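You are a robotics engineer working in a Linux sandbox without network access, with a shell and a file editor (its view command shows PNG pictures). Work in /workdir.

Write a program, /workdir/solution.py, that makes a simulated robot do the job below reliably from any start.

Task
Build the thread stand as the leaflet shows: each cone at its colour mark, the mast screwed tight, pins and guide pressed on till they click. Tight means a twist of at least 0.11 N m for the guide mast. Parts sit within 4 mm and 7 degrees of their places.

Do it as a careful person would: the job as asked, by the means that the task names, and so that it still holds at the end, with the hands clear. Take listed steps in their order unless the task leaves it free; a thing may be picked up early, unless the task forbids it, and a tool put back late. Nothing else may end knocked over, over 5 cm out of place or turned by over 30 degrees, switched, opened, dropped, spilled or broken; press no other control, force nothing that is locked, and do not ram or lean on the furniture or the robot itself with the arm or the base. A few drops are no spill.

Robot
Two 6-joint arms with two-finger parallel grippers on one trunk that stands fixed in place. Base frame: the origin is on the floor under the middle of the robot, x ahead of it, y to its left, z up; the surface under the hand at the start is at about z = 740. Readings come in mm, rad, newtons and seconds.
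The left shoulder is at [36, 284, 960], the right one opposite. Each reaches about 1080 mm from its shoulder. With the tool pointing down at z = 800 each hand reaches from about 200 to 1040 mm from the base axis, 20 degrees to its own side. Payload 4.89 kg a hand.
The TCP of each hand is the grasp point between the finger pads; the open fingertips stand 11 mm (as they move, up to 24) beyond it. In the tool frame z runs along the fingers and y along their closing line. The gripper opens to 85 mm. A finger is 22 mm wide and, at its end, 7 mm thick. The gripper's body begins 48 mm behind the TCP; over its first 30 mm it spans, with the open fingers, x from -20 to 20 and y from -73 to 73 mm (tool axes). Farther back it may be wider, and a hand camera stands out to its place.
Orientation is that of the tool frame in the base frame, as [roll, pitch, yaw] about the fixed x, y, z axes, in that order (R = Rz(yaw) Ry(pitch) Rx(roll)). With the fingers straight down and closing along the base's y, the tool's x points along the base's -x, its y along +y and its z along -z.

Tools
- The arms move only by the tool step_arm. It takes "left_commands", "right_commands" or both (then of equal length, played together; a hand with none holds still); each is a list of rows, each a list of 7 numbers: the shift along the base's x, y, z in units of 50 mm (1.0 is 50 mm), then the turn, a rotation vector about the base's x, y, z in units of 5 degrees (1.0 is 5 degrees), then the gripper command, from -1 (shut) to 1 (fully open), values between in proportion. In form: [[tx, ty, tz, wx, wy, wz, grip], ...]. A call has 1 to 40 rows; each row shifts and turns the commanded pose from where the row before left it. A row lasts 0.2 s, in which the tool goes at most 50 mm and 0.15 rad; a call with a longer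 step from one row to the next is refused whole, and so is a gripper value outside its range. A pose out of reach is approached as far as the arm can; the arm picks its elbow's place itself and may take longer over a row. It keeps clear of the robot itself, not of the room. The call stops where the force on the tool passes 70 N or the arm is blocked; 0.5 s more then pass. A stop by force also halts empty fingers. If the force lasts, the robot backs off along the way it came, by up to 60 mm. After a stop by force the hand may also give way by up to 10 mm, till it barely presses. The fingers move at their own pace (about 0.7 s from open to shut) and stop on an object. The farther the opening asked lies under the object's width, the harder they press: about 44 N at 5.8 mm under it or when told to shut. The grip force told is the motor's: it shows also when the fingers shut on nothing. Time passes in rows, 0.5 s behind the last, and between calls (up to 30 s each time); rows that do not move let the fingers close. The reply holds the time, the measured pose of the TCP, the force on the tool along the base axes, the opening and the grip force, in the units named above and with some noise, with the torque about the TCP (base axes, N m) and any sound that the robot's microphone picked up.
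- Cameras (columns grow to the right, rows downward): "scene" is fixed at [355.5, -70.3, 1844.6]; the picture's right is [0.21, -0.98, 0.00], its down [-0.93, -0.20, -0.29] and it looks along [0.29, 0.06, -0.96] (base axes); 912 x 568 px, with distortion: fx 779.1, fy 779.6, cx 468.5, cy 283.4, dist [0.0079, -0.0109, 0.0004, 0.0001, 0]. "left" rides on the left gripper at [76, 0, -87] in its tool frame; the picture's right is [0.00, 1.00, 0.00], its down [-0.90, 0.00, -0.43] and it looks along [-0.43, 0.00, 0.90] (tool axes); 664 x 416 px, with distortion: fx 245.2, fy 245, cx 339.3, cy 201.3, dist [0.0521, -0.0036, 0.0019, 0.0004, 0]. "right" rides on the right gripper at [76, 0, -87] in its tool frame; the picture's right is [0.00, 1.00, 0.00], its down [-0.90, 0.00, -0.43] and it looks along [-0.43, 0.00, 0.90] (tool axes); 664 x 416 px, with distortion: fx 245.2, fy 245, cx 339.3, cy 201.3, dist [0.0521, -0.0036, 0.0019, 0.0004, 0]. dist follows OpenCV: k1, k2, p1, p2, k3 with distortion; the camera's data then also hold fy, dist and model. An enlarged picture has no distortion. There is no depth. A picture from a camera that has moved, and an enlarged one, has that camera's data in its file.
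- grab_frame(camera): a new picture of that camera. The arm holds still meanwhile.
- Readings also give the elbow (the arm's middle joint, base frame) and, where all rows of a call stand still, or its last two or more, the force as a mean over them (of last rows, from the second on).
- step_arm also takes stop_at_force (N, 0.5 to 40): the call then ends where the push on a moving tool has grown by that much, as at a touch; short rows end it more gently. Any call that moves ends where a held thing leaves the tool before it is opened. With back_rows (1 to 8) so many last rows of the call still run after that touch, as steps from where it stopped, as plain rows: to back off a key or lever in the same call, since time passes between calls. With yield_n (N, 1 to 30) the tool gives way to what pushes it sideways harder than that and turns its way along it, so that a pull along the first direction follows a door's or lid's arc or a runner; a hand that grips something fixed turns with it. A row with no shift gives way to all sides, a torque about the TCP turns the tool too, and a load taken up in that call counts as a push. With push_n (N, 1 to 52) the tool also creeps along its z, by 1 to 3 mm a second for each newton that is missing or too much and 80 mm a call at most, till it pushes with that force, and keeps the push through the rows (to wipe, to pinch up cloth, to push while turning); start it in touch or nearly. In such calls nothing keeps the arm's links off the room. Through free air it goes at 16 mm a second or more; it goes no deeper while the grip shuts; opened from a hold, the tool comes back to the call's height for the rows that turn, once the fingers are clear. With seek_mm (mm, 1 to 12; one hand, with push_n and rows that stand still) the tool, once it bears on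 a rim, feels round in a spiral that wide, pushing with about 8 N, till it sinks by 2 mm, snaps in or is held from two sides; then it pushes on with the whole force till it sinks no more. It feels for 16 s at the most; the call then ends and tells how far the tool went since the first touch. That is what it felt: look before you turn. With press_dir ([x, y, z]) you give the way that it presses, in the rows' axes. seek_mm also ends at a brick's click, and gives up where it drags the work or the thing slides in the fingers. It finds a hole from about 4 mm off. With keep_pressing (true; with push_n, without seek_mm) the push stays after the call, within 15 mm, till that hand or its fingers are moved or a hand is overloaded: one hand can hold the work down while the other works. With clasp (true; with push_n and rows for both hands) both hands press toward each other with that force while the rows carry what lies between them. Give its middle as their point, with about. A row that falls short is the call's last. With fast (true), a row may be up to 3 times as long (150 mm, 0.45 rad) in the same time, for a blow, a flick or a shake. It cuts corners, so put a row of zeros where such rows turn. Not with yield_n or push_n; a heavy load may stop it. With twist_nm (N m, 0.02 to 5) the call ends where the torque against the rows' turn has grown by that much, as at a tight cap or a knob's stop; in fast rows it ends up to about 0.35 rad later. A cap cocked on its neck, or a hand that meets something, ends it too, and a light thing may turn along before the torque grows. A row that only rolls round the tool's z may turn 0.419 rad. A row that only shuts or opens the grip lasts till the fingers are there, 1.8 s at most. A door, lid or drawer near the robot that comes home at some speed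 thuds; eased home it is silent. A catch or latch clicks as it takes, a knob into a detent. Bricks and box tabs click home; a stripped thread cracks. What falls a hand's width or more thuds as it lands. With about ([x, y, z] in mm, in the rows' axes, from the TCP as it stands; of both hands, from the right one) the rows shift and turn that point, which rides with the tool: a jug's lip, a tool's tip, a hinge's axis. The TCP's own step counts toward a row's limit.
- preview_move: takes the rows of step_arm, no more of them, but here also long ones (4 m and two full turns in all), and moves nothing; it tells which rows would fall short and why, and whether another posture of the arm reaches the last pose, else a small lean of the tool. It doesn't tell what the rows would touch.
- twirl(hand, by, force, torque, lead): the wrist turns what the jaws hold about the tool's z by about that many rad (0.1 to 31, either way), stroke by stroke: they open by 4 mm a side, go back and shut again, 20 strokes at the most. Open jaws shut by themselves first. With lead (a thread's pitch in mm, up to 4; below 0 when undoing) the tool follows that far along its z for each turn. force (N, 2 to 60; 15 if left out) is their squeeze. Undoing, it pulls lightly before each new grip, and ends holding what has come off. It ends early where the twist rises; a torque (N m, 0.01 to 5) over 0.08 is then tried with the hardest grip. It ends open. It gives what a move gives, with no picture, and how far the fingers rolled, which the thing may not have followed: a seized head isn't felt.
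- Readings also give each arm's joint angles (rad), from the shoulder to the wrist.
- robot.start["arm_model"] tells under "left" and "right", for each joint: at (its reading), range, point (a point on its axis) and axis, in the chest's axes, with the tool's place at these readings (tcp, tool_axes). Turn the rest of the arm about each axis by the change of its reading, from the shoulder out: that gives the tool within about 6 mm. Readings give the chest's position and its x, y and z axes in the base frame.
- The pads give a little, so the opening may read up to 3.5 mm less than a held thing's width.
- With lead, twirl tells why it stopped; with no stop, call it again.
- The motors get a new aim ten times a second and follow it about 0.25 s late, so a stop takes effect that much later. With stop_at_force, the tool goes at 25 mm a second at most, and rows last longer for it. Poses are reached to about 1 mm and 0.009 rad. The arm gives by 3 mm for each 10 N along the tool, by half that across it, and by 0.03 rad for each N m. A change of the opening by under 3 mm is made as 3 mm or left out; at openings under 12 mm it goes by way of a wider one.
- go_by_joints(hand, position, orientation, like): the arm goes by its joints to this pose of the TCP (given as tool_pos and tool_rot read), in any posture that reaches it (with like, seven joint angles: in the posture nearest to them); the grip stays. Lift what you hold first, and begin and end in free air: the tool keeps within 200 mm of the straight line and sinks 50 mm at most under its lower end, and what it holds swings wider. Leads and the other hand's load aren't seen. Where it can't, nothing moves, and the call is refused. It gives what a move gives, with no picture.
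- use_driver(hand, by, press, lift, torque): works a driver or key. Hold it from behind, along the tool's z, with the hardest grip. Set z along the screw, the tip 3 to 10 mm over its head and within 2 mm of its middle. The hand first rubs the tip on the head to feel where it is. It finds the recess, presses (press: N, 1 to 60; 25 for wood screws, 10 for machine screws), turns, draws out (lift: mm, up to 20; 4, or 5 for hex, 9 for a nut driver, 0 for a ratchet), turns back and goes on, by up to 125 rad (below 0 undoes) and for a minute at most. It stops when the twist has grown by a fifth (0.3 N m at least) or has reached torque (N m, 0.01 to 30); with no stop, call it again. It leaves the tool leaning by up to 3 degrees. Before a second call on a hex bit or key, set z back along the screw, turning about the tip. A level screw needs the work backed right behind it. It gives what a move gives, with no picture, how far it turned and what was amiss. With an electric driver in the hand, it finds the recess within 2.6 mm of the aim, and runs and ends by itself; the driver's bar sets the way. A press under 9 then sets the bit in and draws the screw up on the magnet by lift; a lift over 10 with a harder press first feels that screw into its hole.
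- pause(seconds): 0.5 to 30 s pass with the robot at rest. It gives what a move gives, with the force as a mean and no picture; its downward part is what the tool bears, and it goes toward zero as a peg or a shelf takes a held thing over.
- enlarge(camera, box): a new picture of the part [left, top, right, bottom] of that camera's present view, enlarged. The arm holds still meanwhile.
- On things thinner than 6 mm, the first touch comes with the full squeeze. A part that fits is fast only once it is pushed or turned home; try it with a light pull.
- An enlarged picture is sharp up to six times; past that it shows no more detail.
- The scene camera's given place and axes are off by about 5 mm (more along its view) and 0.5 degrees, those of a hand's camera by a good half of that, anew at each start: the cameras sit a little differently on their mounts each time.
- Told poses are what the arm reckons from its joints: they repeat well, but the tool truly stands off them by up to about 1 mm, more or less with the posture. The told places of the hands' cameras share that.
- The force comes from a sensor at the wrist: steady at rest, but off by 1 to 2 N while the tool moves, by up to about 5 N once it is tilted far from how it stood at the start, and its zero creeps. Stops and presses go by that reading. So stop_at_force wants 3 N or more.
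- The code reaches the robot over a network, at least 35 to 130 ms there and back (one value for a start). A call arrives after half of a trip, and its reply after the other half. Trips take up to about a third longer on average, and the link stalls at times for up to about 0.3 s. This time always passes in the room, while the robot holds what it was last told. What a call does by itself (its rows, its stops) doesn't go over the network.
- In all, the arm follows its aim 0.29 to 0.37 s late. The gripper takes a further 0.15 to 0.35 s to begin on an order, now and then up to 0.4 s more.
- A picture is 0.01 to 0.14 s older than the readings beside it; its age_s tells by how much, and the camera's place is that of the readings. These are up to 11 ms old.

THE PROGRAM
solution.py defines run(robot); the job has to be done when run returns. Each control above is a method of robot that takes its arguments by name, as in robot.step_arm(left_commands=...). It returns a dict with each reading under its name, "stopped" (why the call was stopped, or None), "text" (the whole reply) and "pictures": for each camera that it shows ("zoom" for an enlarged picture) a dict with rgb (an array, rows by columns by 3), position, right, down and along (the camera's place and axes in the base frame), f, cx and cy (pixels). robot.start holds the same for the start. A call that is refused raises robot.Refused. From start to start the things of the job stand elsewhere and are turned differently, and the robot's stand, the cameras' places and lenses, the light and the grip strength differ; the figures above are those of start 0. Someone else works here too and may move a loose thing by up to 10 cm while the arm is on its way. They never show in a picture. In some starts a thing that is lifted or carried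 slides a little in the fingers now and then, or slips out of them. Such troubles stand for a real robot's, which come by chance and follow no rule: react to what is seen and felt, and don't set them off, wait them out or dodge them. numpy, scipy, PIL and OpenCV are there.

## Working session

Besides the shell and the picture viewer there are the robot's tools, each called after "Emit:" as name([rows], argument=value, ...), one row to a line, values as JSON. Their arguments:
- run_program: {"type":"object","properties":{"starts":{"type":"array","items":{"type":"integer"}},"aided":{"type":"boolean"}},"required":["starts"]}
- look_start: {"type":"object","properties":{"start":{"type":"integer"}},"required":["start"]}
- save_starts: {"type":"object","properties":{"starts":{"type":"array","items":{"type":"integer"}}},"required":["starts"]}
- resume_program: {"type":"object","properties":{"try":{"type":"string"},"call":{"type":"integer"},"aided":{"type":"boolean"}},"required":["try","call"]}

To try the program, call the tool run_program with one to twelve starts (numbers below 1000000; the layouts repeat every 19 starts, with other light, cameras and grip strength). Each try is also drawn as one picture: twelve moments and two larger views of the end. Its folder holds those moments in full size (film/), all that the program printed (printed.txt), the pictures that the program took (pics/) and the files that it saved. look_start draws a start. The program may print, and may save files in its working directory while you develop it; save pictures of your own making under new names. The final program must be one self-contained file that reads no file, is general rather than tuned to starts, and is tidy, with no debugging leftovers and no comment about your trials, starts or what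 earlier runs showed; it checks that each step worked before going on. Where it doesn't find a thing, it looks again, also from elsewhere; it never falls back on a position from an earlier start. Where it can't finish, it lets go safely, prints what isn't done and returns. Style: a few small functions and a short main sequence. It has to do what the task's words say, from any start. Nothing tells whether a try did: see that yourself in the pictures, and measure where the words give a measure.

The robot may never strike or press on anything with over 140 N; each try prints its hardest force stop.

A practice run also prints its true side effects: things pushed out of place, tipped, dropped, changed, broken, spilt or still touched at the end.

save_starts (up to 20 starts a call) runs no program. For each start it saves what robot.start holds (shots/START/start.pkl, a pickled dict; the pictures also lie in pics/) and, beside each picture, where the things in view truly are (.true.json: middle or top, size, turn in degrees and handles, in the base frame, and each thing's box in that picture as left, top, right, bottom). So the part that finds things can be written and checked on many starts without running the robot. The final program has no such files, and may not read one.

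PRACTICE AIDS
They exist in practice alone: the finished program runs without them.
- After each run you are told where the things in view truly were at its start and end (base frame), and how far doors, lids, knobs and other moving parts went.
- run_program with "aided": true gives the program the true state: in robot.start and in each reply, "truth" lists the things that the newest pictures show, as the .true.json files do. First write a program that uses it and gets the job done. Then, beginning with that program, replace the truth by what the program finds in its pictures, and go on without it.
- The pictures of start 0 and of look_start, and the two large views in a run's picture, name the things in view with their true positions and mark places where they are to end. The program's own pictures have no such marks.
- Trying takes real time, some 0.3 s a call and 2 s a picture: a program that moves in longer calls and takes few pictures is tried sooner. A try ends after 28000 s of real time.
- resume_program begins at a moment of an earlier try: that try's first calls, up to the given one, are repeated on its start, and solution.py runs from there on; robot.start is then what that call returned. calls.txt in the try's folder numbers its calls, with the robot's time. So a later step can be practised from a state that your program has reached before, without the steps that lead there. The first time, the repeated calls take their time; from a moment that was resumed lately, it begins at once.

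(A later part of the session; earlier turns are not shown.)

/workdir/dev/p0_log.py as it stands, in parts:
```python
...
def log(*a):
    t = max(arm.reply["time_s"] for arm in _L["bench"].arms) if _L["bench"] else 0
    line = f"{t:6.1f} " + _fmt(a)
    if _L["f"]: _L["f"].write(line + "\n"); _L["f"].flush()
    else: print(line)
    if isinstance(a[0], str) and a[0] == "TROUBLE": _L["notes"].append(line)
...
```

Emit:
run_program(starts=[221,222,223,224,225,226,227,228,229,230,231,232])

```text
start 221: the program ran to its end; ended at 583 s after 442 calls; force stops 0; side effects: none; picture: runs/024_start221/film.png
truly, at the start (base frame, mm): spool dish middle [662.0, 38.0, 745.0], turned 96.0 degrees; felt pad middle [643.0, 127.0, 744.0], turned -90.0 degrees; cone holder middle [648.0, -89.0, 760.0], turned -21.0 degrees; yellow thread cone middle [843.0, -239.0, 795.0], turned 16.0 degrees; spool dish middle [681.0, 342.0, 745.0], turned -117.0 degrees; felt pad middle [699.0, 247.0, 744.0], turned -32.0 degrees; cone holder middle [1045.0, -254.0, 760.0], turned -121.0 degrees; red thread cone middle [841.0, -383.0, 795.0], turned 168.0 degrees; spool dish middle [825.0, 523.0, 745.0], turned 77.0 degrees; felt pad middle [779.0, 338.0, 744.0], turned 92.0 degrees; cone holder middle [929.0, -383.0, 760.0], turned -58.0 degrees; blue thread cone middle [947.0, -150.0, 795.0], turned -29.0 degrees; spool pin middle [938.0, 442.0, 798.0], turned -81.0 degrees; spool pin middle [946.0, 394.0, 798.0], turned -81.0 degrees; spool pin middle [953.0, 347.0, 798.0], turned -81.0 degrees; guide mast middle [961.0, 294.0, 841.0], turned -81.0 degrees
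truly, at the end (base frame, mm): spool dish middle [804.0, 160.0, 766.0], turned 113.0 degrees; felt pad middle [839.0, 160.0, 775.0], turned -154.0 degrees; cone holder middle [648.0, -89.0, 760.0], turned -21.0 degrees; yellow thread cone middle [843.0, -239.0, 795.0], turned 16.0 degrees; spool dish middle [805.0, 65.0, 766.0], turned -131.0 degrees; felt pad middle [877.0, 154.0, 765.0], turned -138.0 degrees; cone holder middle [1045.0, -254.0, 760.0], turned -121.0 degrees; red thread cone middle [841.0, -383.0, 795.0], turned 168.0 degrees; spool dish middle [805.0, -30.0, 766.0], turned 89.0 degrees; felt pad middle [779.0, 338.0, 744.0], turned 92.0 degrees; cone holder middle [929.0, -383.0, 760.0], turned -58.0 degrees; blue thread cone middle [947.0, -150.0, 795.0], turned -29.0 degrees; spool pin middle [805.0, 160.0, 799.0], turned -21.0 degrees; spool pin middle [805.0, 65.0, 799.0], turned -21.0 degrees; spool pin middle [805.0, -30.0, 799.0], turned -36.0 degrees; guide mast middle [961.0, 294.0, 841.0], turned -81.0 degrees
Stopped: the pad cannot be fitted. Not done: pad, pad, pad, holder, holder, holder, mast, cone, cone, cone, guide
 258.8 TROUBLE the pad is not in the jaws
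 267.9 TROUBLE the pad is not at its place
 292.6 TROUBLE the pad is not in the jaws
 302.7 TROUBLE the pad is not at its place
 356.8 TROUBLE the pad is not in the jaws
 366.6 TROUBLE the pad is not at its place
 472.5 TROUBLE the pad is not in the jaws
 482.5 TROUBLE the pad is not at its place

start 222: the program ran to its end; ended at 1840 s after 1292 calls; force stops 0; side effects: none; picture: runs/024_start222/film.png
truly, at the start (base frame, mm): spool dish middle [724.0, 75.0, 745.0], turned -81.0 degrees; felt pad middle [524.0, 5.0, 744.0], turned 8.0 degrees; cone holder middle [571.0, -138.0, 760.0], turned 35.0 degrees; yellow thread cone middle [694.0, -561.0, 795.0], turned 104.0 degrees; spool dish middle [729.0, 182.0, 745.0], turned 160.0 degrees; felt pad middle [615.0, 220.0, 744.0], turned 94.0 degrees; cone holder middle [807.0, -472.0, 760.0], turned -170.0 degrees; red thread cone middle [791.0, -588.0, 795.0], turned -100.0 degrees; spool dish middle [618.0, 117.0, 745.0], turned 153.0 degrees; felt pad middle [642.0, 328.0, 744.0], turned -174.0 degrees; cone holder middle [833.0, -408.0, 760.0], turned 91.0 degrees; blue thread cone middle [672.0, -358.0, 795.0], turned -131.0 degrees; spool pin middle [834.0, 221.0, 798.0], turned -81.0 degrees; spool pin middle [842.0, 174.0, 798.0], turned -81.0 degrees; spool pin middle [850.0, 126.0, 798.0], turned -81.0 degrees; guide mast middle [859.0, 73.0, 841.0], turned -81.0 degrees
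truly, at the end (base frame, mm): spool dish middle [705.0, -40.0, 766.0], turned -96.0 degrees; felt pad middle [706.0, -135.0, 769.0], turned 115.0 degrees; yellow thread cone middle [704.0, -40.0, 828.0], turned 105.0 degrees; spool dish middle [706.0, -229.0, 766.0], turned 149.0 degrees; felt pad middle [704.0, -40.0, 769.0], turned 100.0 degrees; cone holder middle [706.0, -229.0, 793.0], turned -169.0 degrees; red thread cone middle [705.0, -135.0, 828.0], turned -145.0 degrees; spool dish middle [705.0, -135.0, 766.0], turned 134.0 degrees; felt pad middle [706.0, -230.0, 769.0], turned -21.0 degrees; cone holder middle [705.0, -135.0, 793.0], turned 47.0 degrees; blue thread cone middle [705.0, -229.0, 828.0], turned -146.0 degrees; spool pin middle [705.0, -135.0, 800.0], turned -19.0 degrees; spool pin middle [706.0, -229.0, 800.0], turned -35.0 degrees; guide mast middle [778.0, -134.0, 856.0], turned -79.0 degrees; thread guide middle [744.0, -134.0, 946.0], turned -90.0 degrees
 265.2 TROUBLE the pad is not in the jaws
 275.4 TROUBLE the pad is not at its place
 301.9 TROUBLE the pad is not in the jaws
 311.4 TROUBLE the pad is not at its place
 379.7 TROUBLE the pad is not in the jaws
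 389.5 TROUBLE the pad is not at its place
 429.6 TROUBLE the pad is not in the jaws
 440.3 TROUBLE the pad is not at its place

start 223: the program ran to its end; ended at 1033 s after 757 calls; force stops 0; side effects: none; picture: runs/024_start223/film.png
truly, at the start (base frame, mm): spool dish middle [649.0, 142.0, 745.0], turned -11.0 degrees; felt pad middle [779.0, 437.0, 744.0], turned -125.0 degrees; cone holder middle [587.0, -105.0, 760.0], turned -130.0 degrees; yellow thread cone middle [827.0, -428.0, 795.0], turned 175.0 degrees; spool dish middle [575.0, 311.0, 745.0], turned 23.0 degrees; felt pad middle [669.0, 312.0, 744.0], turned 109.0 degrees; cone holder middle [830.0, -599.0, 760.0], turned -53.0 degrees; red thread cone middle [920.0, -491.0, 795.0], turned -67.0 degrees; spool dish middle [551.0, 143.0, 745.0], turned 35.0 degrees; felt pad middle [557.0, 22.0, 744.0], turned -107.0 degrees; cone holder middle [727.0, -401.0, 760.0], turned -68.0 degrees; blue thread cone middle [814.0, -285.0, 795.0], turned 152.0 degrees; spool pin middle [852.0, 275.0, 798.0], turned -110.0 degrees; spool pin middle [836.0, 229.0, 798.0], turned -110.0 degrees; spool pin middle [820.0, 184.0, 798.0], turned -110.0 degrees; guide mast middle [801.0, 134.0, 841.0], turned -110.0 degrees
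truly, at the end (base frame, mm): spool dish middle [704.0, 10.0, 766.0], turned -26.0 degrees; felt pad middle [778.0, -97.0, 785.0], turned -44.0 degrees; cone holder middle [587.0, -105.0, 760.0], turned -130.0 degrees; yellow thread cone middle [827.0, -428.0, 795.0], turned 175.0 degrees; spool dish middle [705.0, -181.0, 766.0], turned 53.0 degrees; felt pad middle [704.0, 10.0, 769.0], turned 153.0 degrees; cone holder middle [830.0, -599.0, 760.0], turned -53.0 degrees; red thread cone middle [920.0, -491.0, 795.0], turned -67.0 degrees; spool dish middle [704.0, -85.0, 766.0], turned 36.0 degrees; felt pad middle [730.0, -86.0, 781.0], turned 62.0 degrees; cone holder middle [727.0, -401.0, 760.0], turned -68.0 degrees; blue thread cone middle [814.0, -285.0, 795.0], turned 152.0 degrees; spool pin middle [705.0, 10.0, 799.0], turned -19.0 degrees; spool pin middle [705.0, -85.0, 799.0], turned -19.0 degrees; spool pin middle [705.0, -180.0, 799.0], turned -35.0 degrees; guide mast middle [801.0, 134.0, 841.0], turned -110.0 degrees
Stopped: the pad cannot be fitted. Not done: pad, pad, holder, holder, holder, mast, cone, cone, cone, guide
 266.1 TROUBLE the pad is not in the jaws
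 276.4 TROUBLE the pad is not at its place
 339.1 TROUBLE the pad is not in the jaws
 349.7 TROUBLE the pad is not at its place
 440.1 TROUBLE the pad is not in the jaws
 451.1 TROUBLE the pad is not at its place
 476.5 TROUBLE the pad is not in the jaws
 487.4 TROUBLE the pad is not at its place

start 224: the program ran to its end; ended at 1364 s after 1000 calls; force stops 0; side effects: none; picture: runs/024_start224/film.png
truly, at the start (base frame, mm): spool dish middle [591.0, -116.0, 745.0], turned -13.0 degrees; felt pad middle [605.0, 357.0, 744.0], turned -168.0 degrees; cone holder middle [840.0, 36.0, 760.0], turned 70.0 degrees; yellow thread cone middle [916.0, -321.0, 795.0], turned -147.0 degrees; spool dish middle [857.0, 126.0, 745.0], turned -97.0 degrees; felt pad middle [675.0, 261.0, 744.0], turned 130.0 degrees; cone holder middle [677.0, -307.0, 760.0], turned -4.0 degrees; red thread cone middle [793.0, -251.0, 795.0], turned 101.0 degrees; spool dish middle [680.0, 459.0, 745.0], turned 95.0 degrees; felt pad middle [585.0, 463.0, 744.0], turned -109.0 degrees; cone holder middle [702.0, -377.0, 760.0], turned 106.0 degrees; blue thread cone middle [860.0, -143.0, 795.0], turned -118.0 degrees; spool pin middle [774.0, 367.0, 798.0], turned -66.0 degrees; spool pin middle [793.0, 323.0, 798.0], turned -66.0 degrees; spool pin middle [813.0, 279.0, 798.0], turned -66.0 degrees; guide mast middle [835.0, 230.0, 841.0], turned -66.0 degrees
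truly, at the end (base frame, mm): spool dish middle [704.0, 110.0, 766.0], turned -12.0 degrees; felt pad middle [705.0, 110.0, 769.0], turned 25.0 degrees; cone holder middle [840.0, 36.0, 760.0], turned 70.0 degrees; yellow thread cone middle [916.0, -321.0, 795.0], turned -147.0 degrees; spool dish middle [704.0, 15.0, 766.0], turned -149.0 degrees; felt pad middle [706.0, 15.0, 769.0], turned -109.0 degrees; cone holder middle [677.0, -307.0, 760.0], turned -4.0 degrees; red thread cone middle [793.0, -251.0, 795.0], turned 101.0 degrees; spool dish middle [704.0, -80.0, 766.0], turned 93.0 degrees; felt pad middle [765.0, -109.0, 765.0], turned -129.0 degrees; cone holder middle [702.0, -377.0, 760.0], turned 106.0 degrees; blue thread cone middle [860.0, -143.0, 795.0], turned -118.0 degrees; spool pin middle [705.0, 111.0, 800.0], turned -20.0 degrees; spool pin middle [705.0, 15.0, 800.0], turned -14.0 degrees; spool pin middle [705.0, -80.0, 799.0], turned -36.0 degrees; guide mast middle [835.0, 230.0, 841.0], turned -66.0 degrees
Stopped: the pad cannot be fitted. Not done: pad, holder, holder, holder, mast, cone, cone, cone, guide
 224.2 TROUBLE the dish is not in the jaws
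 281.6 TROUBLE the pad is not in the jaws
 291.4 TROUBLE the pad is not at its place
 364.3 TROUBLE the pad is not in the jaws
 374.8 TROUBLE the pad is not at its place
 467.2 TROUBLE the pad is not in the jaws
 479.4 TROUBLE the pad is not at its place
 510.8 TROUBLE the pad is not in the jaws

start 225: the program ran to its end; ended at 731 s after 546 calls; force stops 0; side effects: none; picture: runs/024_start225/film.png
truly, at the start (base frame, mm): spool dish middle [513.0, -48.0, 745.0], turned -136.0 degrees; felt pad middle [578.0, 394.0, 744.0], turned 167.0 degrees; cone holder middle [581.0, -520.0, 760.0], turned 96.0 degrees; yellow thread cone middle [878.0, -370.0, 795.0], turned 121.0 degrees; spool dish middle [787.0, 397.0, 745.0], turned 65.0 degrees; felt pad middle [542.0, 66.0, 744.0], turned 24.0 degrees; cone holder middle [736.0, -311.0, 760.0], turned 151.0 degrees; red thread cone middle [746.0, -591.0, 795.0], turned 79.0 degrees; spool dish middle [597.0, 248.0, 745.0], turned 90.0 degrees; felt pad middle [506.0, 149.0, 744.0], turned 161.0 degrees; cone holder middle [757.0, -463.0, 760.0], turned -177.0 degrees; blue thread cone middle [639.0, -333.0, 795.0], turned 111.0 degrees; spool pin middle [802.0, 275.0, 798.0], turned -112.0 degrees; spool pin middle [784.0, 231.0, 798.0], turned -112.0 degrees; spool pin middle [766.0, 186.0, 798.0], turned -112.0 degrees; guide mast middle [747.0, 136.0, 841.0], turned -112.0 degrees
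truly, at the end (base frame, mm): spool dish middle [654.0, 10.0, 766.0], turned -147.0 degrees; felt pad middle [577.0, 401.0, 744.0], turned 180.0 degrees; cone holder middle [581.0, -520.0, 760.0], turned 96.0 degrees; yellow thread cone middle [878.0, -370.0, 795.0], turned 121.0 degrees; spool dish middle [654.0, -179.0, 766.0], turned 61.0 degrees; felt pad middle [656.0, 10.0, 769.0], turned 38.0 degrees; cone holder middle [736.0, -311.0, 760.0], turned 151.0 degrees; red thread cone middle [746.0, -591.0, 795.0], turned 79.0 degrees; spool dish middle [654.0, -85.0, 766.0], turned 82.0 degrees; felt pad middle [681.0, -80.0, 782.0], turned 142.0 degrees; cone holder middle [757.0, -463.0, 760.0], turned -177.0 degrees; blue thread cone middle [639.0, -333.0, 795.0], turned 111.0 degrees; spool pin middle [655.0, 10.0, 799.0], turned -21.0 degrees; spool pin middle [655.0, -85.0, 799.0], turned -22.0 degrees; spool pin middle [655.0, -180.0, 799.0], turned -36.0 degrees; guide mast middle [748.0, 136.0, 841.0], turned -112.0 degrees
Stopped: the pad cannot be fitted. Not done: pad, pad, holder, holder, holder, mast, cone, cone, cone, guide
 165.5 TROUBLE the dish is not in the jaws
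 174.3 TROUBLE the dish is not at its place
 383.9 TROUBLE the pad is not in the jaws
 393.2 TROUBLE the pad is not at its place
 463.2 TROUBLE the pad is not in the jaws
 472.6 TROUBLE the pad is not at its place
 496.0 TROUBLE the pad is not in the jaws
 505.5 TROUBLE the pad is not at its place

start 226: the program ran to its end; ended at 887 s after 642 calls; force stops 0; side effects: none; picture: runs/024_start226/film.png
truly, at the start (base frame, mm): spool dish middle [677.0, 358.0, 745.0], turned 37.0 degrees; felt pad middle [638.0, 232.0, 744.0], turned 172.0 degrees; cone holder middle [1004.0, -391.0, 760.0], turned 89.0 degrees; yellow thread cone middle [909.0, -325.0, 795.0], turned 128.0 degrees; spool dish middle [743.0, 456.0, 745.0], turned 156.0 degrees; felt pad middle [577.0, -40.0, 744.0], turned 0.0 degrees; cone holder middle [715.0, -226.0, 760.0], turned -4.0 degrees; red thread cone middle [781.0, -302.0, 795.0], turned -76.0 degrees; spool dish middle [638.0, 494.0, 745.0], turned -95.0 degrees; felt pad middle [583.0, 346.0, 744.0], turned -173.0 degrees; cone holder middle [875.0, -194.0, 760.0], turned 71.0 degrees; blue thread cone middle [858.0, -38.0, 795.0], turned 158.0 degrees; spool pin middle [835.0, 403.0, 798.0], turned -79.0 degrees; spool pin middle [844.0, 355.0, 798.0], turned -79.0 degrees; spool pin middle [853.0, 308.0, 798.0], turned -79.0 degrees; guide mast middle [863.0, 255.0, 841.0], turned -79.0 degrees
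truly, at the end (base frame, mm): spool dish middle [704.0, 110.0, 766.0], turned 25.0 degrees; felt pad middle [739.0, 110.0, 773.0], turned 158.0 degrees; cone holder middle [1004.0, -391.0, 760.0], turned 89.0 degrees; yellow thread cone middle [909.0, -325.0, 795.0], turned 128.0 degrees; spool dish middle [705.0, 16.0, 766.0], turned 154.0 degrees; felt pad middle [739.0, 112.0, 790.0], turned -157.0 degrees; cone holder middle [715.0, -226.0, 760.0], turned -4.0 degrees; red thread cone middle [781.0, -302.0, 795.0], turned -76.0 degrees; spool dish middle [705.0, -81.0, 766.0], turned -113.0 degrees; felt pad middle [755.0, 111.0, 775.0], turned 160.0 degrees; cone holder middle [875.0, -194.0, 760.0], turned 71.0 degrees; blue thread cone middle [858.0, -38.0, 795.0], turned 158.0 degrees; spool pin middle [705.0, 110.0, 800.0], turned -19.0 degrees; spool pin middle [705.0, 17.0, 800.0], turned -18.0 degrees; spool pin middle [705.0, -82.0, 800.0], turned -34.0 degrees; guide mast middle [863.0, 255.0, 841.0], turned -79.0 degrees
Stopped: the pad cannot be fitted. Not done: pad, pad, pad, holder, holder, holder, mast, cone, cone, cone, guide
 258.2 TROUBLE the pad is not in the jaws
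 267.8 TROUBLE the pad is not at its place
 292.1 TROUBLE the pad is not in the jaws
 301.5 TROUBLE the pad is not at its place
 365.8 TROUBLE the pad is not in the jaws
 375.6 TROUBLE the pad is not at its place
 436.4 TROUBLE the pad is not in the jaws
 447.5 TROUBLE the pad is not at its place

start 227: the program ran to its end; ended at 847 s after 564 calls; force stops 0; side effects: none; picture: runs/024_start227/film.png
truly, at the start (base frame, mm): spool dish middle [559.0, 88.0, 745.0], turned -83.0 degrees; felt pad middle [575.0, -47.0, 744.0], turned 111.0 degrees; cone holder middle [563.0, -176.0, 760.0], turned -132.0 degrees; yellow thread cone middle [719.0, -335.0, 795.0], turned -84.0 degrees; spool dish middle [531.0, 179.0, 745.0], turned 13.0 degrees; felt pad middle [769.0, 403.0, 744.0], turned 152.0 degrees; cone holder middle [690.0, -441.0, 760.0], turned -148.0 degrees; red thread cone middle [712.0, -552.0, 795.0], turned 103.0 degrees; spool dish middle [617.0, 271.0, 745.0], turned 33.0 degrees; felt pad middle [688.0, 127.0, 744.0], turned 41.0 degrees; cone holder middle [958.0, -525.0, 760.0], turned 97.0 degrees; blue thread cone middle [907.0, -378.0, 795.0], turned -79.0 degrees; spool pin middle [833.0, 294.0, 798.0], turned -109.0 degrees; spool pin middle [818.0, 249.0, 798.0], turned -109.0 degrees; spool pin middle [802.0, 203.0, 798.0], turned -109.0 degrees; guide mast middle [785.0, 152.0, 841.0], turned -109.0 degrees
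truly, at the end (base frame, mm): spool dish middle [704.0, 10.0, 766.0], turned -94.0 degrees; felt pad middle [760.0, 3.0, 782.0], turned 78.0 degrees; cone holder middle [563.0, -176.0, 760.0], turned -132.0 degrees; yellow thread cone middle [719.0, -335.0, 795.0], turned -84.0 degrees; spool dish middle [704.0, -84.0, 766.0], turned 12.0 degrees; felt pad middle [752.0, 13.0, 774.0], turned -3.0 degrees; cone holder middle [690.0, -441.0, 760.0], turned -148.0 degrees; red thread cone middle [712.0, -552.0, 795.0], turned 103.0 degrees; spool dish middle [705.0, -181.0, 766.0], turned 62.0 degrees; felt pad middle [770.0, 15.0, 765.0], turned -153.0 degrees; cone holder middle [958.0, -525.0, 760.0], turned 97.0 degrees; blue thread cone middle [907.0, -378.0, 795.0], turned -79.0 degrees; spool pin middle [705.0, 10.0, 799.0], turned -17.0 degrees; spool pin middle [705.0, -85.0, 799.0], turned -18.0 degrees; spool pin middle [705.0, -180.0, 799.0], turned -4.0 degrees; guide mast middle [785.0, 152.0, 841.0], turned -109.0 degrees
Stopped: the pad cannot be fitted. Not done: pad, pad, pad, holder, holder, holder, mast, cone, cone, cone, guide
 270.3 TROUBLE the pad is not in the jaws
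 280.4 TROUBLE the pad is not at its place
 307.5 TROUBLE the pad is not in the jaws
 318.5 TROUBLE the pad is not at its place
 377.8 TROUBLE the pad is not in the jaws
 388.8 TROUBLE the pad is not at its place
 469.0 TROUBLE the pad is not in the jaws
 479.3 TROUBLE the pad is not at its place

start 228: the program ran to its end; ended at 1158 s after 795 calls; force stops 0; side effects: none; picture: runs/024_start228/film.png
truly, at the start (base frame, mm): spool dish middle [577.0, 143.0, 745.0], turned -148.0 degrees; felt pad middle [806.0, -91.0, 744.0], turned 76.0 degrees; cone holder middle [634.0, -332.0, 760.0], turned -92.0 degrees; yellow thread cone middle [730.0, -286.0, 795.0], turned -30.0 degrees; spool dish middle [519.0, 32.0, 745.0], turned -31.0 degrees; felt pad middle [560.0, 271.0, 744.0], turned -52.0 degrees; cone holder middle [776.0, -545.0, 760.0], turned -90.0 degrees; red thread cone middle [744.0, -380.0, 795.0], turned -16.0 degrees; spool dish middle [856.0, 284.0, 745.0], turned -34.0 degrees; felt pad middle [729.0, 307.0, 744.0], turned -164.0 degrees; cone holder middle [881.0, -425.0, 760.0], turned 4.0 degrees; blue thread cone middle [822.0, -240.0, 795.0], turned 87.0 degrees; spool pin middle [810.0, 182.0, 798.0], turned -89.0 degrees; spool pin middle [811.0, 134.0, 798.0], turned -89.0 degrees; spool pin middle [812.0, 86.0, 798.0], turned -89.0 degrees; guide mast middle [813.0, 32.0, 841.0], turned -89.0 degrees
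truly, at the end (base frame, mm): spool dish middle [655.0, -84.0, 766.0], turned -147.0 degrees; felt pad middle [689.0, -85.0, 774.0], turned 26.0 degrees; cone holder middle [634.0, -332.0, 760.0], turned -92.0 degrees; yellow thread cone middle [730.0, -286.0, 795.0], turned -30.0 degrees; spool dish middle [656.0, 11.0, 766.0], turned -46.0 degrees; felt pad middle [655.0, 11.0, 769.0], turned -63.0 degrees; cone holder middle [776.0, -545.0, 760.0], turned -90.0 degrees; red thread cone middle [744.0, -380.0, 795.0], turned -16.0 degrees; spool dish middle [655.0, -179.0, 766.0], turned -48.0 degrees; felt pad middle [655.0, -85.0, 769.0], turned 141.0 degrees; cone holder middle [881.0, -425.0, 760.0], turned 4.0 degrees; blue thread cone middle [822.0, -240.0, 795.0], turned 87.0 degrees; spool pin middle [656.0, 11.0, 800.0], turned -29.0 degrees; spool pin middle [655.0, -83.0, 800.0], turned -29.0 degrees; spool pin middle [654.0, -180.0, 800.0], turned 2.0 degrees; guide mast middle [813.0, 32.0, 841.0], turned -89.0 degrees
Stopped: no arm can get at the pad. Not done: pad, holder, holder, holder, mast, cone, cone, cone, guide
 259.5 TROUBLE the pad is not in the jaws
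 269.2 TROUBLE the pad is not at its place
 465.8 TROUBLE the pad is not in the jaws
 475.1 TROUBLE the pad is not at its place
 732.0 TROUBLE the next pad is not to be found
 969.8 TROUBLE the pad is not in the jaws
 980.0 TROUBLE the pad is not at its place
1104.3 TROUBLE the pad is not at its place

start 229: the program ran to its end; ended at 768 s after 546 calls; force stops 0; side effects: none; picture: runs/024_start229/film.png
truly, at the start (base frame, mm): spool dish middle [705.0, 187.0, 745.0], turned 102.0 degrees; felt pad middle [575.0, 86.0, 744.0], turned 24.0 degrees; cone holder middle [617.0, -61.0, 760.0], turned -12.0 degrees; yellow thread cone middle [901.0, -339.0, 795.0], turned 127.0 degrees; spool dish middle [934.0, 28.0, 745.0], turned 8.0 degrees; felt pad middle [612.0, 269.0, 744.0], turned 126.0 degrees; cone holder middle [916.0, -69.0, 760.0], turned 64.0 degrees; red thread cone middle [993.0, -486.0, 795.0], turned -176.0 degrees; spool dish middle [753.0, 442.0, 745.0], turned 62.0 degrees; felt pad middle [616.0, 378.0, 744.0], turned -9.0 degrees; cone holder middle [774.0, -382.0, 760.0], turned 176.0 degrees; blue thread cone middle [646.0, -228.0, 795.0], turned -103.0 degrees; spool pin middle [804.0, 310.0, 798.0], turned -59.0 degrees; spool pin middle [828.0, 269.0, 798.0], turned -59.0 degrees; spool pin middle [853.0, 227.0, 798.0], turned -59.0 degrees; guide mast middle [881.0, 181.0, 841.0], turned -59.0 degrees
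truly, at the end (base frame, mm): spool dish middle [755.0, -36.0, 766.0], turned 89.0 degrees; felt pad middle [794.0, 59.0, 773.0], turned 11.0 degrees; cone holder middle [617.0, -61.0, 760.0], turned -12.0 degrees; yellow thread cone middle [901.0, -339.0, 795.0], turned 127.0 degrees; spool dish middle [754.0, 60.0, 766.0], turned 40.0 degrees; felt pad middle [801.0, 79.0, 776.0], turned 119.0 degrees; cone holder middle [916.0, -69.0, 760.0], turned 64.0 degrees; red thread cone middle [993.0, -486.0, 795.0], turned -176.0 degrees; spool dish middle [755.0, -129.0, 766.0], turned 106.0 degrees; felt pad middle [790.0, 59.0, 790.0], turned -31.0 degrees; cone holder middle [774.0, -382.0, 760.0], turned 176.0 degrees; blue thread cone middle [646.0, -228.0, 795.0], turned -103.0 degrees; spool pin middle [755.0, 60.0, 799.0], turned -14.0 degrees; spool pin middle [755.0, -36.0, 800.0], turned -30.0 degrees; spool pin middle [754.0, -128.0, 800.0], turned 1.0 degrees; guide mast middle [881.0, 181.0, 841.0], turned -59.0 degrees
Stopped: no arm can get at the pad. Not done: pad, pad, pad, holder, holder, holder, mast, cone, cone, cone, guide
 258.2 TROUBLE the pad is not in the jaws
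 267.6 TROUBLE the pad is not at its place
 325.6 TROUBLE the pad is not in the jaws
 336.7 TROUBLE the pad is not at its place
 426.4 TROUBLE the pad is not in the jaws
 436.4 TROUBLE the pad is not at its place
 601.9 TROUBLE the next pad is not to be found
 668.7 TROUBLE no arm can get at the pad

start 230: the program ran to its end; ended at 780 s after 567 calls; force stops 0; side effects: none; picture: runs/024_start230/film.png
truly, at the start (base frame, mm): spool dish middle [542.0, -207.0, 745.0], turned 1.0 degrees; felt pad middle [584.0, 354.0, 744.0], turned 131.0 degrees; cone holder middle [499.0, -93.0, 760.0], turned -135.0 degrees; yellow thread cone middle [913.0, -478.0, 795.0], turned -121.0 degrees; spool dish middle [577.0, 145.0, 745.0], turned 96.0 degrees; felt pad middle [673.0, 128.0, 744.0], turned 124.0 degrees; cone holder middle [794.0, -617.0, 760.0], turned -108.0 degrees; red thread cone middle [663.0, -615.0, 795.0], turned -73.0 degrees; spool dish middle [512.0, 252.0, 745.0], turned 40.0 degrees; felt pad middle [523.0, -2.0, 744.0], turned -44.0 degrees; cone holder middle [769.0, -399.0, 760.0], turned -180.0 degrees; blue thread cone middle [663.0, -380.0, 795.0], turned 28.0 degrees; spool pin middle [815.0, 248.0, 798.0], turned -105.0 degrees; spool pin middle [803.0, 202.0, 798.0], turned -105.0 degrees; spool pin middle [791.0, 155.0, 798.0], turned -105.0 degrees; guide mast middle [778.0, 103.0, 841.0], turned -105.0 degrees
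truly, at the end (base frame, mm): spool dish middle [654.0, -40.0, 766.0], turned -15.0 degrees; felt pad middle [689.0, -37.0, 790.0], turned 24.0 degrees; cone holder middle [499.0, -93.0, 760.0], turned -135.0 degrees; yellow thread cone middle [913.0, -478.0, 795.0], turned -121.0 degrees; spool dish middle [655.0, -136.0, 766.0], turned 91.0 degrees; felt pad middle [688.0, -39.0, 782.0], turned 158.0 degrees; cone holder middle [794.0, -617.0, 760.0], turned -108.0 degrees; red thread cone middle [663.0, -615.0, 795.0], turned -73.0 degrees; spool dish middle [654.0, -230.0, 766.0], turned 73.0 degrees; felt pad middle [693.0, -40.0, 772.0], turned 122.0 degrees; cone holder middle [769.0, -399.0, 760.0], turned -180.0 degrees; blue thread cone middle [663.0, -380.0, 795.0], turned 28.0 degrees; spool pin middle [655.0, -40.0, 799.0], turned -30.0 degrees; spool pin middle [655.0, -135.0, 799.0], turned -150.0 degrees; spool pin middle [655.0, -230.0, 799.0], turned 1.0 degrees; guide mast middle [779.0, 103.0, 841.0], turned -104.0 degrees
Stopped: the pad cannot be fitted. Not done: pad, pad, pad, holder, holder, holder, mast, cone, cone, cone, guide
 254.2 TROUBLE the pad is not in the jaws
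 263.4 TROUBLE the pad is not at its place
 318.9 TROUBLE the pad is not in the jaws
 329.1 TROUBLE the pad is not at its place
 516.3 TROUBLE the pad is not in the jaws
 526.3 TROUBLE the pad is not at its place
 581.1 TROUBLE the pad is not in the jaws
 590.8 TROUBLE the pad is not at its place

start 231: the program ran to its end; ended at 856 s after 655 calls; force stops 0; side effects: none; picture: runs/024_start231/film.png
truly, at the start (base frame, mm): spool dish middle [804.0, 70.0, 745.0], turned -84.0 degrees; felt pad middle [503.0, 28.0, 744.0], turned 100.0 degrees; cone holder middle [652.0, -434.0, 760.0], turned -105.0 degrees; yellow thread cone middle [829.0, -159.0, 795.0], turned -104.0 degrees; spool dish middle [749.0, 543.0, 745.0], turned -80.0 degrees; felt pad middle [585.0, 436.0, 744.0], turned -177.0 degrees; cone holder middle [829.0, -65.0, 760.0], turned -125.0 degrees; red thread cone middle [832.0, -245.0, 795.0], turned -15.0 degrees; spool dish middle [506.0, 262.0, 745.0], turned 113.0 degrees; felt pad middle [648.0, 302.0, 744.0], turned -93.0 degrees; cone holder middle [786.0, -394.0, 760.0], turned 176.0 degrees; blue thread cone middle [733.0, -169.0, 795.0], turned 179.0 degrees; spool pin middle [736.0, 406.0, 798.0], turned -91.0 degrees; spool pin middle [736.0, 358.0, 798.0], turned -91.0 degrees; spool pin middle [735.0, 310.0, 798.0], turned -91.0 degrees; guide mast middle [734.0, 256.0, 841.0], turned -91.0 degrees
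truly, at the end (base frame, mm): spool dish middle [655.0, 160.0, 766.0], turned -95.0 degrees; felt pad middle [755.0, 84.0, 759.0], turned 69.0 degrees; cone holder middle [652.0, -434.0, 760.0], turned -105.0 degrees; yellow thread cone middle [829.0, -159.0, 795.0], turned -104.0 degrees; spool dish middle [655.0, -30.0, 766.0], turned -80.0 degrees; felt pad middle [727.0, -84.0, 759.0], turned -120.0 degrees; cone holder middle [829.0, -65.0, 760.0], turned -125.0 degrees; red thread cone middle [832.0, -245.0, 795.0], turned -15.0 degrees; spool dish middle [654.0, 64.0, 766.0], turned 111.0 degrees; felt pad middle [655.0, 160.0, 769.0], turned -95.0 degrees; cone holder middle [786.0, -394.0, 760.0], turned 176.0 degrees; blue thread cone middle [733.0, -169.0, 795.0], turned 179.0 degrees; spool pin middle [656.0, 160.0, 800.0], turned -15.0 degrees; spool pin middle [655.0, 65.0, 800.0], turned -151.0 degrees; spool pin middle [655.0, -30.0, 799.0], turned -1.0 degrees; guide mast middle [734.0, 256.0, 841.0], turned -91.0 degrees
Stopped: the pad cannot be fitted. Not done: pad, pad, holder, holder, holder, mast, cone, cone, cone, guide
 251.4 TROUBLE the pad is not in the jaws
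 260.5 TROUBLE the pad is not at its place
 318.9 TROUBLE the pad is not in the jaws
 327.7 TROUBLE the pad is not at its place
 361.3 TROUBLE the pad is not in the jaws
 373.3 TROUBLE the pad is not at its place
 391.5 TROUBLE the pad is not between the jaws
 515.3 TROUBLE the pad is not in the jaws

start 232: the program ran to its end; ended at 1158 s after 764 calls; force stops 0; side effects: none; picture: runs/024_start232/film.png
truly, at the start (base frame, mm): spool dish middle [719.0, 384.0, 745.0], turned -94.0 degrees; felt pad middle [879.0, 51.0, 744.0], turned 83.0 degrees; cone holder middle [604.0, -108.0, 760.0], turned 148.0 degrees; yellow thread cone middle [750.0, -405.0, 795.0], turned 174.0 degrees; spool dish middle [652.0, 251.0, 745.0], turned -83.0 degrees; felt pad middle [607.0, 409.0, 744.0], turned 158.0 degrees; cone holder middle [531.0, -195.0, 760.0], turned 36.0 degrees; red thread cone middle [787.0, -496.0, 795.0], turned 134.0 degrees; spool dish middle [557.0, 55.0, 745.0], turned -85.0 degrees; felt pad middle [588.0, 164.0, 744.0], turned 128.0 degrees; cone holder middle [947.0, -519.0, 760.0], turned -95.0 degrees; blue thread cone middle [842.0, -376.0, 795.0], turned 173.0 degrees; spool pin middle [796.0, 249.0, 798.0], turned -90.0 degrees; spool pin middle [796.0, 201.0, 798.0], turned -90.0 degrees; spool pin middle [796.0, 153.0, 798.0], turned -90.0 degrees; guide mast middle [796.0, 99.0, 841.0], turned -90.0 degrees
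truly, at the end (base frame, mm): spool dish middle [704.0, -180.0, 766.0], turned -64.0 degrees; felt pad middle [706.0, 10.0, 769.0], turned 89.0 degrees; cone holder middle [604.0, -108.0, 760.0], turned 148.0 degrees; yellow thread cone middle [750.0, -405.0, 795.0], turned 174.0 degrees; spool dish middle [704.0, -85.0, 766.0], turned -98.0 degrees; felt pad middle [740.0, -179.0, 773.0], turned -24.0 degrees; cone holder middle [531.0, -195.0, 760.0], turned 36.0 degrees; red thread cone middle [787.0, -496.0, 795.0], turned 134.0 degrees; spool dish middle [706.0, 10.0, 766.0], turned -99.0 degrees; felt pad middle [705.0, -85.0, 769.0], turned 133.0 degrees; cone holder middle [947.0, -519.0, 760.0], turned -95.0 degrees; blue thread cone middle [842.0, -376.0, 795.0], turned 173.0 degrees; spool pin middle [705.0, 10.0, 800.0], turned -14.0 degrees; spool pin middle [706.0, -85.0, 800.0], turned -150.0 degrees; spool pin middle [705.0, -180.0, 799.0], turned 0.0 degrees; guide mast middle [796.0, 99.0, 841.0], turned -90.0 degrees
Stopped: the next pad is not to be found. Not done: pad, holder, holder, holder, mast, cone, cone, cone, guide
 479.5 TROUBLE the pad is not in the jaws
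 489.5 TROUBLE the pad is not at its place
 553.2 TROUBLE the pad is not in the jaws
 563.9 TROUBLE the pad is not at its place
 713.6 TROUBLE the next pad is not to be found
 861.6 TROUBLE the next pad is not to be found
1013.0 TROUBLE the next pad is not to be found
1154.3 TROUBLE the next pad is not to be found
```

```bash
cd /workdir; grep -n -A14 "== ('pad', 0)" runs/024_start221/log.txt | cut -c1-220; grep -n " 25[0-9]\.[0-9]" runs/024_start221/calls.txt | cut -c1-250 | tail -12; cat dev/x7.py
```

```text
80: 240.9 == ('pad', 0)
81- 240.9 grasp pad left [642.5 127.0 764.5  0.0  0.0  0.0] 40
82- 243.7   postures [0.73]
83- 243.7 seen [642.4 127.5 740.0] [-0.1 0.5 0.0] 0.0 0.73
84- 247.7 low [-0.1 -0.3 -0.3 0.2 -0.2 -0.3] [-0.0 0.0 0.0] 0.57
85- 258.8 socket [0.3 0.0 0.0] 0.64
86- 258.8 TROUBLE the pad is not in the jaws
87- 263.5 plate [(([0.7, 0.4, 0.0]), 0.95), (([0.7, 0.3, 0.0]), 0.97), (([0.6, 0.3, 0.0]), 0.97)]
88- 265.6 CONFIRM pad [-2.3 -0.1 0.1] [0.0 0.0 0.0] 0.44 0.0
89- 267.9 CONFIRM pad [-2.0 -1.1 -0.2] [0.0 0.0 0.0] 0.49 0.0
90- 267.9 TROUBLE the pad is not at its place
91- 273.7 plate [(([0.5, 0.5, 0.0]), 0.96), (([0.4, 0.4, 0.0]), 0.97), (([0.3, 0.3, 0.0]), 0.97)]
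92- 276.4   postures [0.89]
93- 276.4 stray pad [875.5 158.5 765.0] 0.31 -> False [877.4 161.6 765.0] 0 0.89 [67.4]
94- 276.4 new pad [877.4 161.6 761.0] 0.89
162:162 250.6 s step_arm
163:163 251.9 s step_arm
164:164 252.9 s step_arm
165:165 256.8 s step_arm
166:166 258.8 s step_arm
167:167 258.9 s enlarge
def run(robot):
    bench = Bench(robot); log_start(bench)
    bench.find_plate(); bench.survey(); bench.mapped = True
    for arm in bench.arms[::-1]: bench.calibrate(arm)
    site = site_of(bench, "pad", 1); site.socket.place = site.socket.place.copy()
    variants = [("41", [41], 0), ("36", [36], 0), ("0", [0], 0), ("41low", [41], -1.3), ("41two", [54, 41], 0)]
    shots = 0
    for n in range(30):
        name, grips, dz = variants[n % 5]
        try:
            arm, pose, thing = come_over(bench, site)
            pose = raised(pose, dz)
            arm.follow([raised(pose, arm.place[2] - pose[2]), pose], step=8, stop_at_force=8)
            z = arm.place[2]; out = []
            def note(): out.append((int(bool(arm.reply["stopped"])), round(float(arm.reading("opening")), 1), round(float(arm.reading("grip_force")), 1)))
            for g in grips: arm.grip(g)
            note()
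            if arm.reply["stopped"] and shots < 4: shots += 1; arm.zoom(thing, 20); log("SHOT")
            arm.shift(UP * 30, step=10); note()
            arm.play([[0, 30, 0, 0, 0, 0]] * 2 + [[0, -30, 0, 0, 0, 0]] * 2); note()
            log("PAD", name, arm.side, round(z, 1), out, "LOST" * (out[-1][2] < 1))
            arm.shift(pose[:3] + UP - arm.place, step=10); arm.grip(72); arm.shift(UP * 60)
        except Trouble as t:
            log("TROUBLE", t); break
    log_end()
```

```bash
cd /workdir; grep -h "PAD" runs/023_start*/log.txt | awk '$3=="41"||$3=="36"' | cut -c8-120 | sort | uniq -c | sort -k3,3 | head -40; echo; for r in 017 018 019 020 021 022; do echo $r $(cat runs/${r}_start*/log.txt 2>/dev/null | grep -c "grasp pad") $(cat runs/${r}_start*/log.txt 2>/dev/null| grep -c "TROUBLE the pad"); done; grep -h "TROUBLE the pad" runs/019*/log.txt runs/018*/log.txt
```

```text
      1 PAD 36 left 763.4 [(0, 37.5, 7.3), (0, 37.5, 7.6), (0, 37.5, 7.4)] 
      1 PAD 36 left 763.5 [(0, 38.9, 11.2), (0, 38.9, 10.5), (0, 38.9, 10.7)] 
      1 PAD 36 left 763.6 [(0, 37.5, 6.8), (0, 37.5, 7.2), (0, 37.5, 7.8)] 
      1 PAD 36 left 763.7 [(0, 37.6, 7.8), (0, 37.6, 7.4), (0, 37.6, 7.3)] 
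      1 PAD 36 left 764.0 [(0, 37.9, 7.0), (0, 37.9, 6.8), (0, 37.9, 7.5)] 
      1 PAD 36 left 764.0 [(0, 38.1, 7.9), (0, 38.1, 7.1), (0, 38.1, 7.2)] 
      1 PAD 36 left 764.0 [(0, 39.3, 10.6), (0, 39.3, 10.7), (0, 39.3, 10.1)] 
      1 PAD 36 left 764.1 [(0, 37.5, 7.8), (0, 37.5, 7.6), (0, 37.5, 7.6)] 
      1 PAD 36 left 764.1 [(0, 37.5, 7.9), (0, 37.5, 7.3), (0, 37.5, 7.5)] 
      1 PAD 36 left 764.1 [(0, 38.1, 7.5), (0, 37.5, 7.7), (0, 37.5, 7.2)] 
      1 PAD 36 left 764.2 [(0, 37.5, 7.7), (0, 37.5, 7.9), (0, 37.5, 7.5)] 
      1 PAD 36 left 764.2 [(0, 38.4, 7.7), (0, 37.9, 7.3), (0, 37.9, 7.6)] 
      1 PAD 36 left 764.3 [(0, 37.6, 7.4), (0, 37.6, 7.2), (0, 37.6, 7.4)] 
      1 PAD 36 left 764.5 [(0, 37.9, 7.3), (0, 37.9, 7.5), (0, 37.9, 6.8)] 
      1 PAD 36 left 764.5 [(0, 38.1, 7.5), (0, 37.5, 7.2), (0, 37.5, 7.6)] 
      1 PAD 36 left 764.5 [(0, 38.1, 8.4), (0, 38.1, 8.0), (0, 38.1, 9.1)] 
      1 PAD 36 left 764.6 [(1, 45.9, 0.1), (0, 37.5, 7.4), (0, 37.5, 7.4)] 
      1 PAD 36 left 765.1 [(0, 39.9, 2.4), (0, 38.4, 7.0), (0, 38.1, 6.8)] 
      1 PAD 41 left 763.3 [(0, 42.9, 5.1), (0, 42.9, 4.8), (0, 42.9, 5.1)] 
      1 PAD 41 left 763.4 [(0, 40.0, 4.1), (0, 40.0, 4.4), (0, 40.0, 4.3)] 
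      1 PAD 41 left 763.4 [(1, 42.3, 3.5), (1, 41.7, 0.6), (0, 40.9, 0.1)] LOST
      1 PAD 41 left 763.8 [(0, 41.2, 18.9), (1, 42.8, 5.9), (0, 42.8, 5.1)] 
      1 PAD 41 left 764.1 [(0, 42.3, 5.6), (0, 42.3, 4.6), (0, 42.3, 5.1)] 
      1 PAD 41 left 764.2 [(0, 42.0, 2.5), (0, 42.0, 3.2), (0, 42.0, 2.6)] 
      1 PAD 41 left 764.3 [(0, 42.0, 3.7), (0, 41.7, 2.9), (0, 41.7, 3.0)] 
      1 PAD 41 left 764.3 [(1, 42.3, 3.4), (0, 42.0, 3.0), (0, 42.0, 3.0)] 
      1 PAD 41 left 764.5 [(0, 42.0, 3.2), (0, 42.0, 3.2), (0, 42.0, 3.5)] 
      1 PAD 41 left 764.5 [(1, 41.5, 7.3), (1, 40.8, 0.1), (0, 40.8, 0.1)] LOST
      1 PAD 41 left 764.6 [(0, 41.7, 3.1), (0, 41.7, 3.2), (0, 41.7, 3.3)] 
      1 PAD 41 left 764.7 [(1, 43.2, 6.5), (0, 41.1, 3.5), (0, 41.1, 3.9)] 
      1 PAD 41 left 764.8 [(0, 39.9, 5.5), (0, 39.9, 5.4), (0, 39.9, 4.7)] 
      1 PAD 41 left 764.8 [(0, 42.0, 3.0), (0, 42.0, 2.6), (0, 42.0, 2.3)] 
      1 PAD 41 left 764.8 [(0, 42.0, 3.2), (0, 42.0, 3.0), (0, 42.0, 2.7)] 
      1 PAD 41 left 764.9 [(0, 41.7, 3.1), (0, 41.7, 2.9), (0, 41.7, 2.6)] 
      1 PAD 41 left 764.9 [(0, 42.0, 2.7), (0, 42.0, 2.9), (0, 42.0, 3.2)] 
      1 PAD 41 left 765.2 [(0, 42.0, 3.3), (0, 42.0, 3.0), (0, 42.0, 2.9)] 

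017 9 0
018 0 0
019 32 3
020 0 0
021 15 1
022 133 13
 245.9 TROUBLE the pad is not in the jaws
 265.1 TROUBLE the pad is not in the jaws
 307.6 TROUBLE the pad is not in the jaws
```

```bash
cd /workdir; grep -n -B1 -A3 "socket" runs/024_start222/log.txt | grep -A3 -B1 -n "" | head -0; python3 - <<'EOF'
import glob
for d in sorted(glob.glob('/workdir/runs/024_start*'))[:12]:
    L=open(d+'/log.txt').read().splitlines()
    n=sum('grasp pad' in l for l in L); ok=sum('CONFIRM pad' in l and float(l.split()[-1])>.45 for l in L)
    print(d[-3:],n,ok,[l[7:100] for l in L if 'reply' in l and 'snap' not in l][:2])
EOF
grep -A22 "grasp pad" runs/024_start224/log.txt | grep -B8 -A3 "slid" | head -40 | cut -c1-200
```

```text
221 9 0 ['  reply left thud None [832.3 160.2 899.2  0.0  8.1  0.2] [-0.3 -0.1 1.6] 41.6 0.1', '  reply left thud None [827.6 160.8 900.3  0.2 15.9 -0.1] [-0.3 -0.5 1.1] 40.8 0.0']
222 27 5 ['  reply left thud None [733.2 -42.9 899.8 -0.0 -0.2 -0.2] [-0.3 0.8 0.6] 41.2 0.0', '  reply left thud None [733.5 -43.1 898.2  0.1 -0.1  0.3] [0.7 -0.2 -0.2] 41.2 0.1']
223 19 1 ['  reply left thud None [734.9  7.9 899.2 -0.3 -0.1  0.1] [0.2 -0.1 0.1] 40.7 0.0', '  reply left thud None [734.8  8.3 899.7  0.1  0.2 -0.0] [-0.2 0.0 0.3] 40.7 0.1']
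224 25 2 ['  reply left None stopped in row 1 (left hand): the held thing left the tool; the commanded p', '  reply left thud None [730.0 108.5 898.5 -0.3  0.3 -0.1] [-0.8 0.5 0.7] 42.0 0.0']
225 12 1 ['  reply left None stopped in row 7 (left hand): the held thing left the tool; the commanded p', '  reply left thud None [688.9 -83.2 899.4  0.1 -0.3 -0.2] [-0.2 0.1 -0.1] 41.2 0.0']
226 16 0 ['  reply left thud None [732.7 112.5 901.1 -0.0  8.1 -0.1] [0.3 -0.5 0.2] 41.2 0.1', '  reply left thud None [737.4 112.6 899.0 -0.1 -0.2 -0.0] [0.1 -0.1 -0.4] 40.9 0.0']
227 14 0 ['  reply left thud None [735.1  7.0 897.9  0.2  0.1 -0.2] [-0.3 -0.4 -0.1] 40.8 0.0', '  reply left thud None [727.8  7.4 902.5 -0.2 24.1  0.1] [-0.1 0.2 -1.1] 41.1 0.1']
228 19 2 ['  reply left thud None [679.2 -86.9 899.5  0.4 -0.1 -0.1] [-0.1 -0.6 0.2] 41.6 0.0']
229 13 0 ['  reply left thud None [784.8 58.1 898.5  0.3  0.1 -0.3] [0.0 -0.2 1.3] 41.6 0.1']
230 16 0 ['  reply left thud None [688.2 -41.6 898.2  0.3 -0.1 -0.1] [-0.5 -0.1 0.3] 41.4 0.0', '  reply left thud None [682.4 -42.5 901.8  0.1 24.4  0.3] [-0.3 0.0 0.1] 40.7 0.0']
231 16 1 ['  reply left thud None [687.6 156.1 897.6 -0.0 -0.3  0.1] [0.3 0.4 -0.5] 41.1 0.1', '  reply left thud None [687.6 156.9 898.9  0.0 -0.1  0.0] [0.3 -0.2 -0.1] 40.8 0.1']
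232 17 2 ['  reply left thud None [730.1 -167.1 898.8  30.3  0.1  -0.1] [-0.1 0.1 0.4] 41.2 0.0', '  reply right thud None [736.5 -180.9 898.2  -0.3  0.0  0.2] [0.0 0.1 -0.5] 41.6 0.2']
 902.5   postures [0.3, 0.42]
 902.5 seen [736.8 12.9 761.0] [-1.2 0.1 0.0] 0.0 0.42
 907.2 low [-0.3 0.3 0.5 -0.0 -0.0 -0.1] [-0.4 -1.5 0.0] 0.06
 911.9 way [0.0  0.0 119.4  0.0  0.0  0.0] [728.2 13.1 898.9  0.0 -0.1 -0.1] 3
 916.1 socket [-0.3 0.1 0.0] 0.69
 916.1 held [-1.9 0.2 4.0][0.1 -6.0 -0.0] 0.71 | [-1.6 0.2 3.8][0.2 -6.9 -0.0] 0.77 | FAR
 918.5   aimed [-0.0 0.4 2.4]
 920.9 tap (0, 0) [-0.0 0.1 -4.5] [-0.2 0.3 1.0]
 925.3 slid [-0.4 0.0 -0.4] [-0.8 0.1 1.3] 45.2 
 928.9 CONFIRM pad [0.3 0.4 2.1] [0.0 0.0 0.0] 0.55 0.79
 928.9 == ('pad', 2)
 930.9   postures [0.56, 0.7]
```

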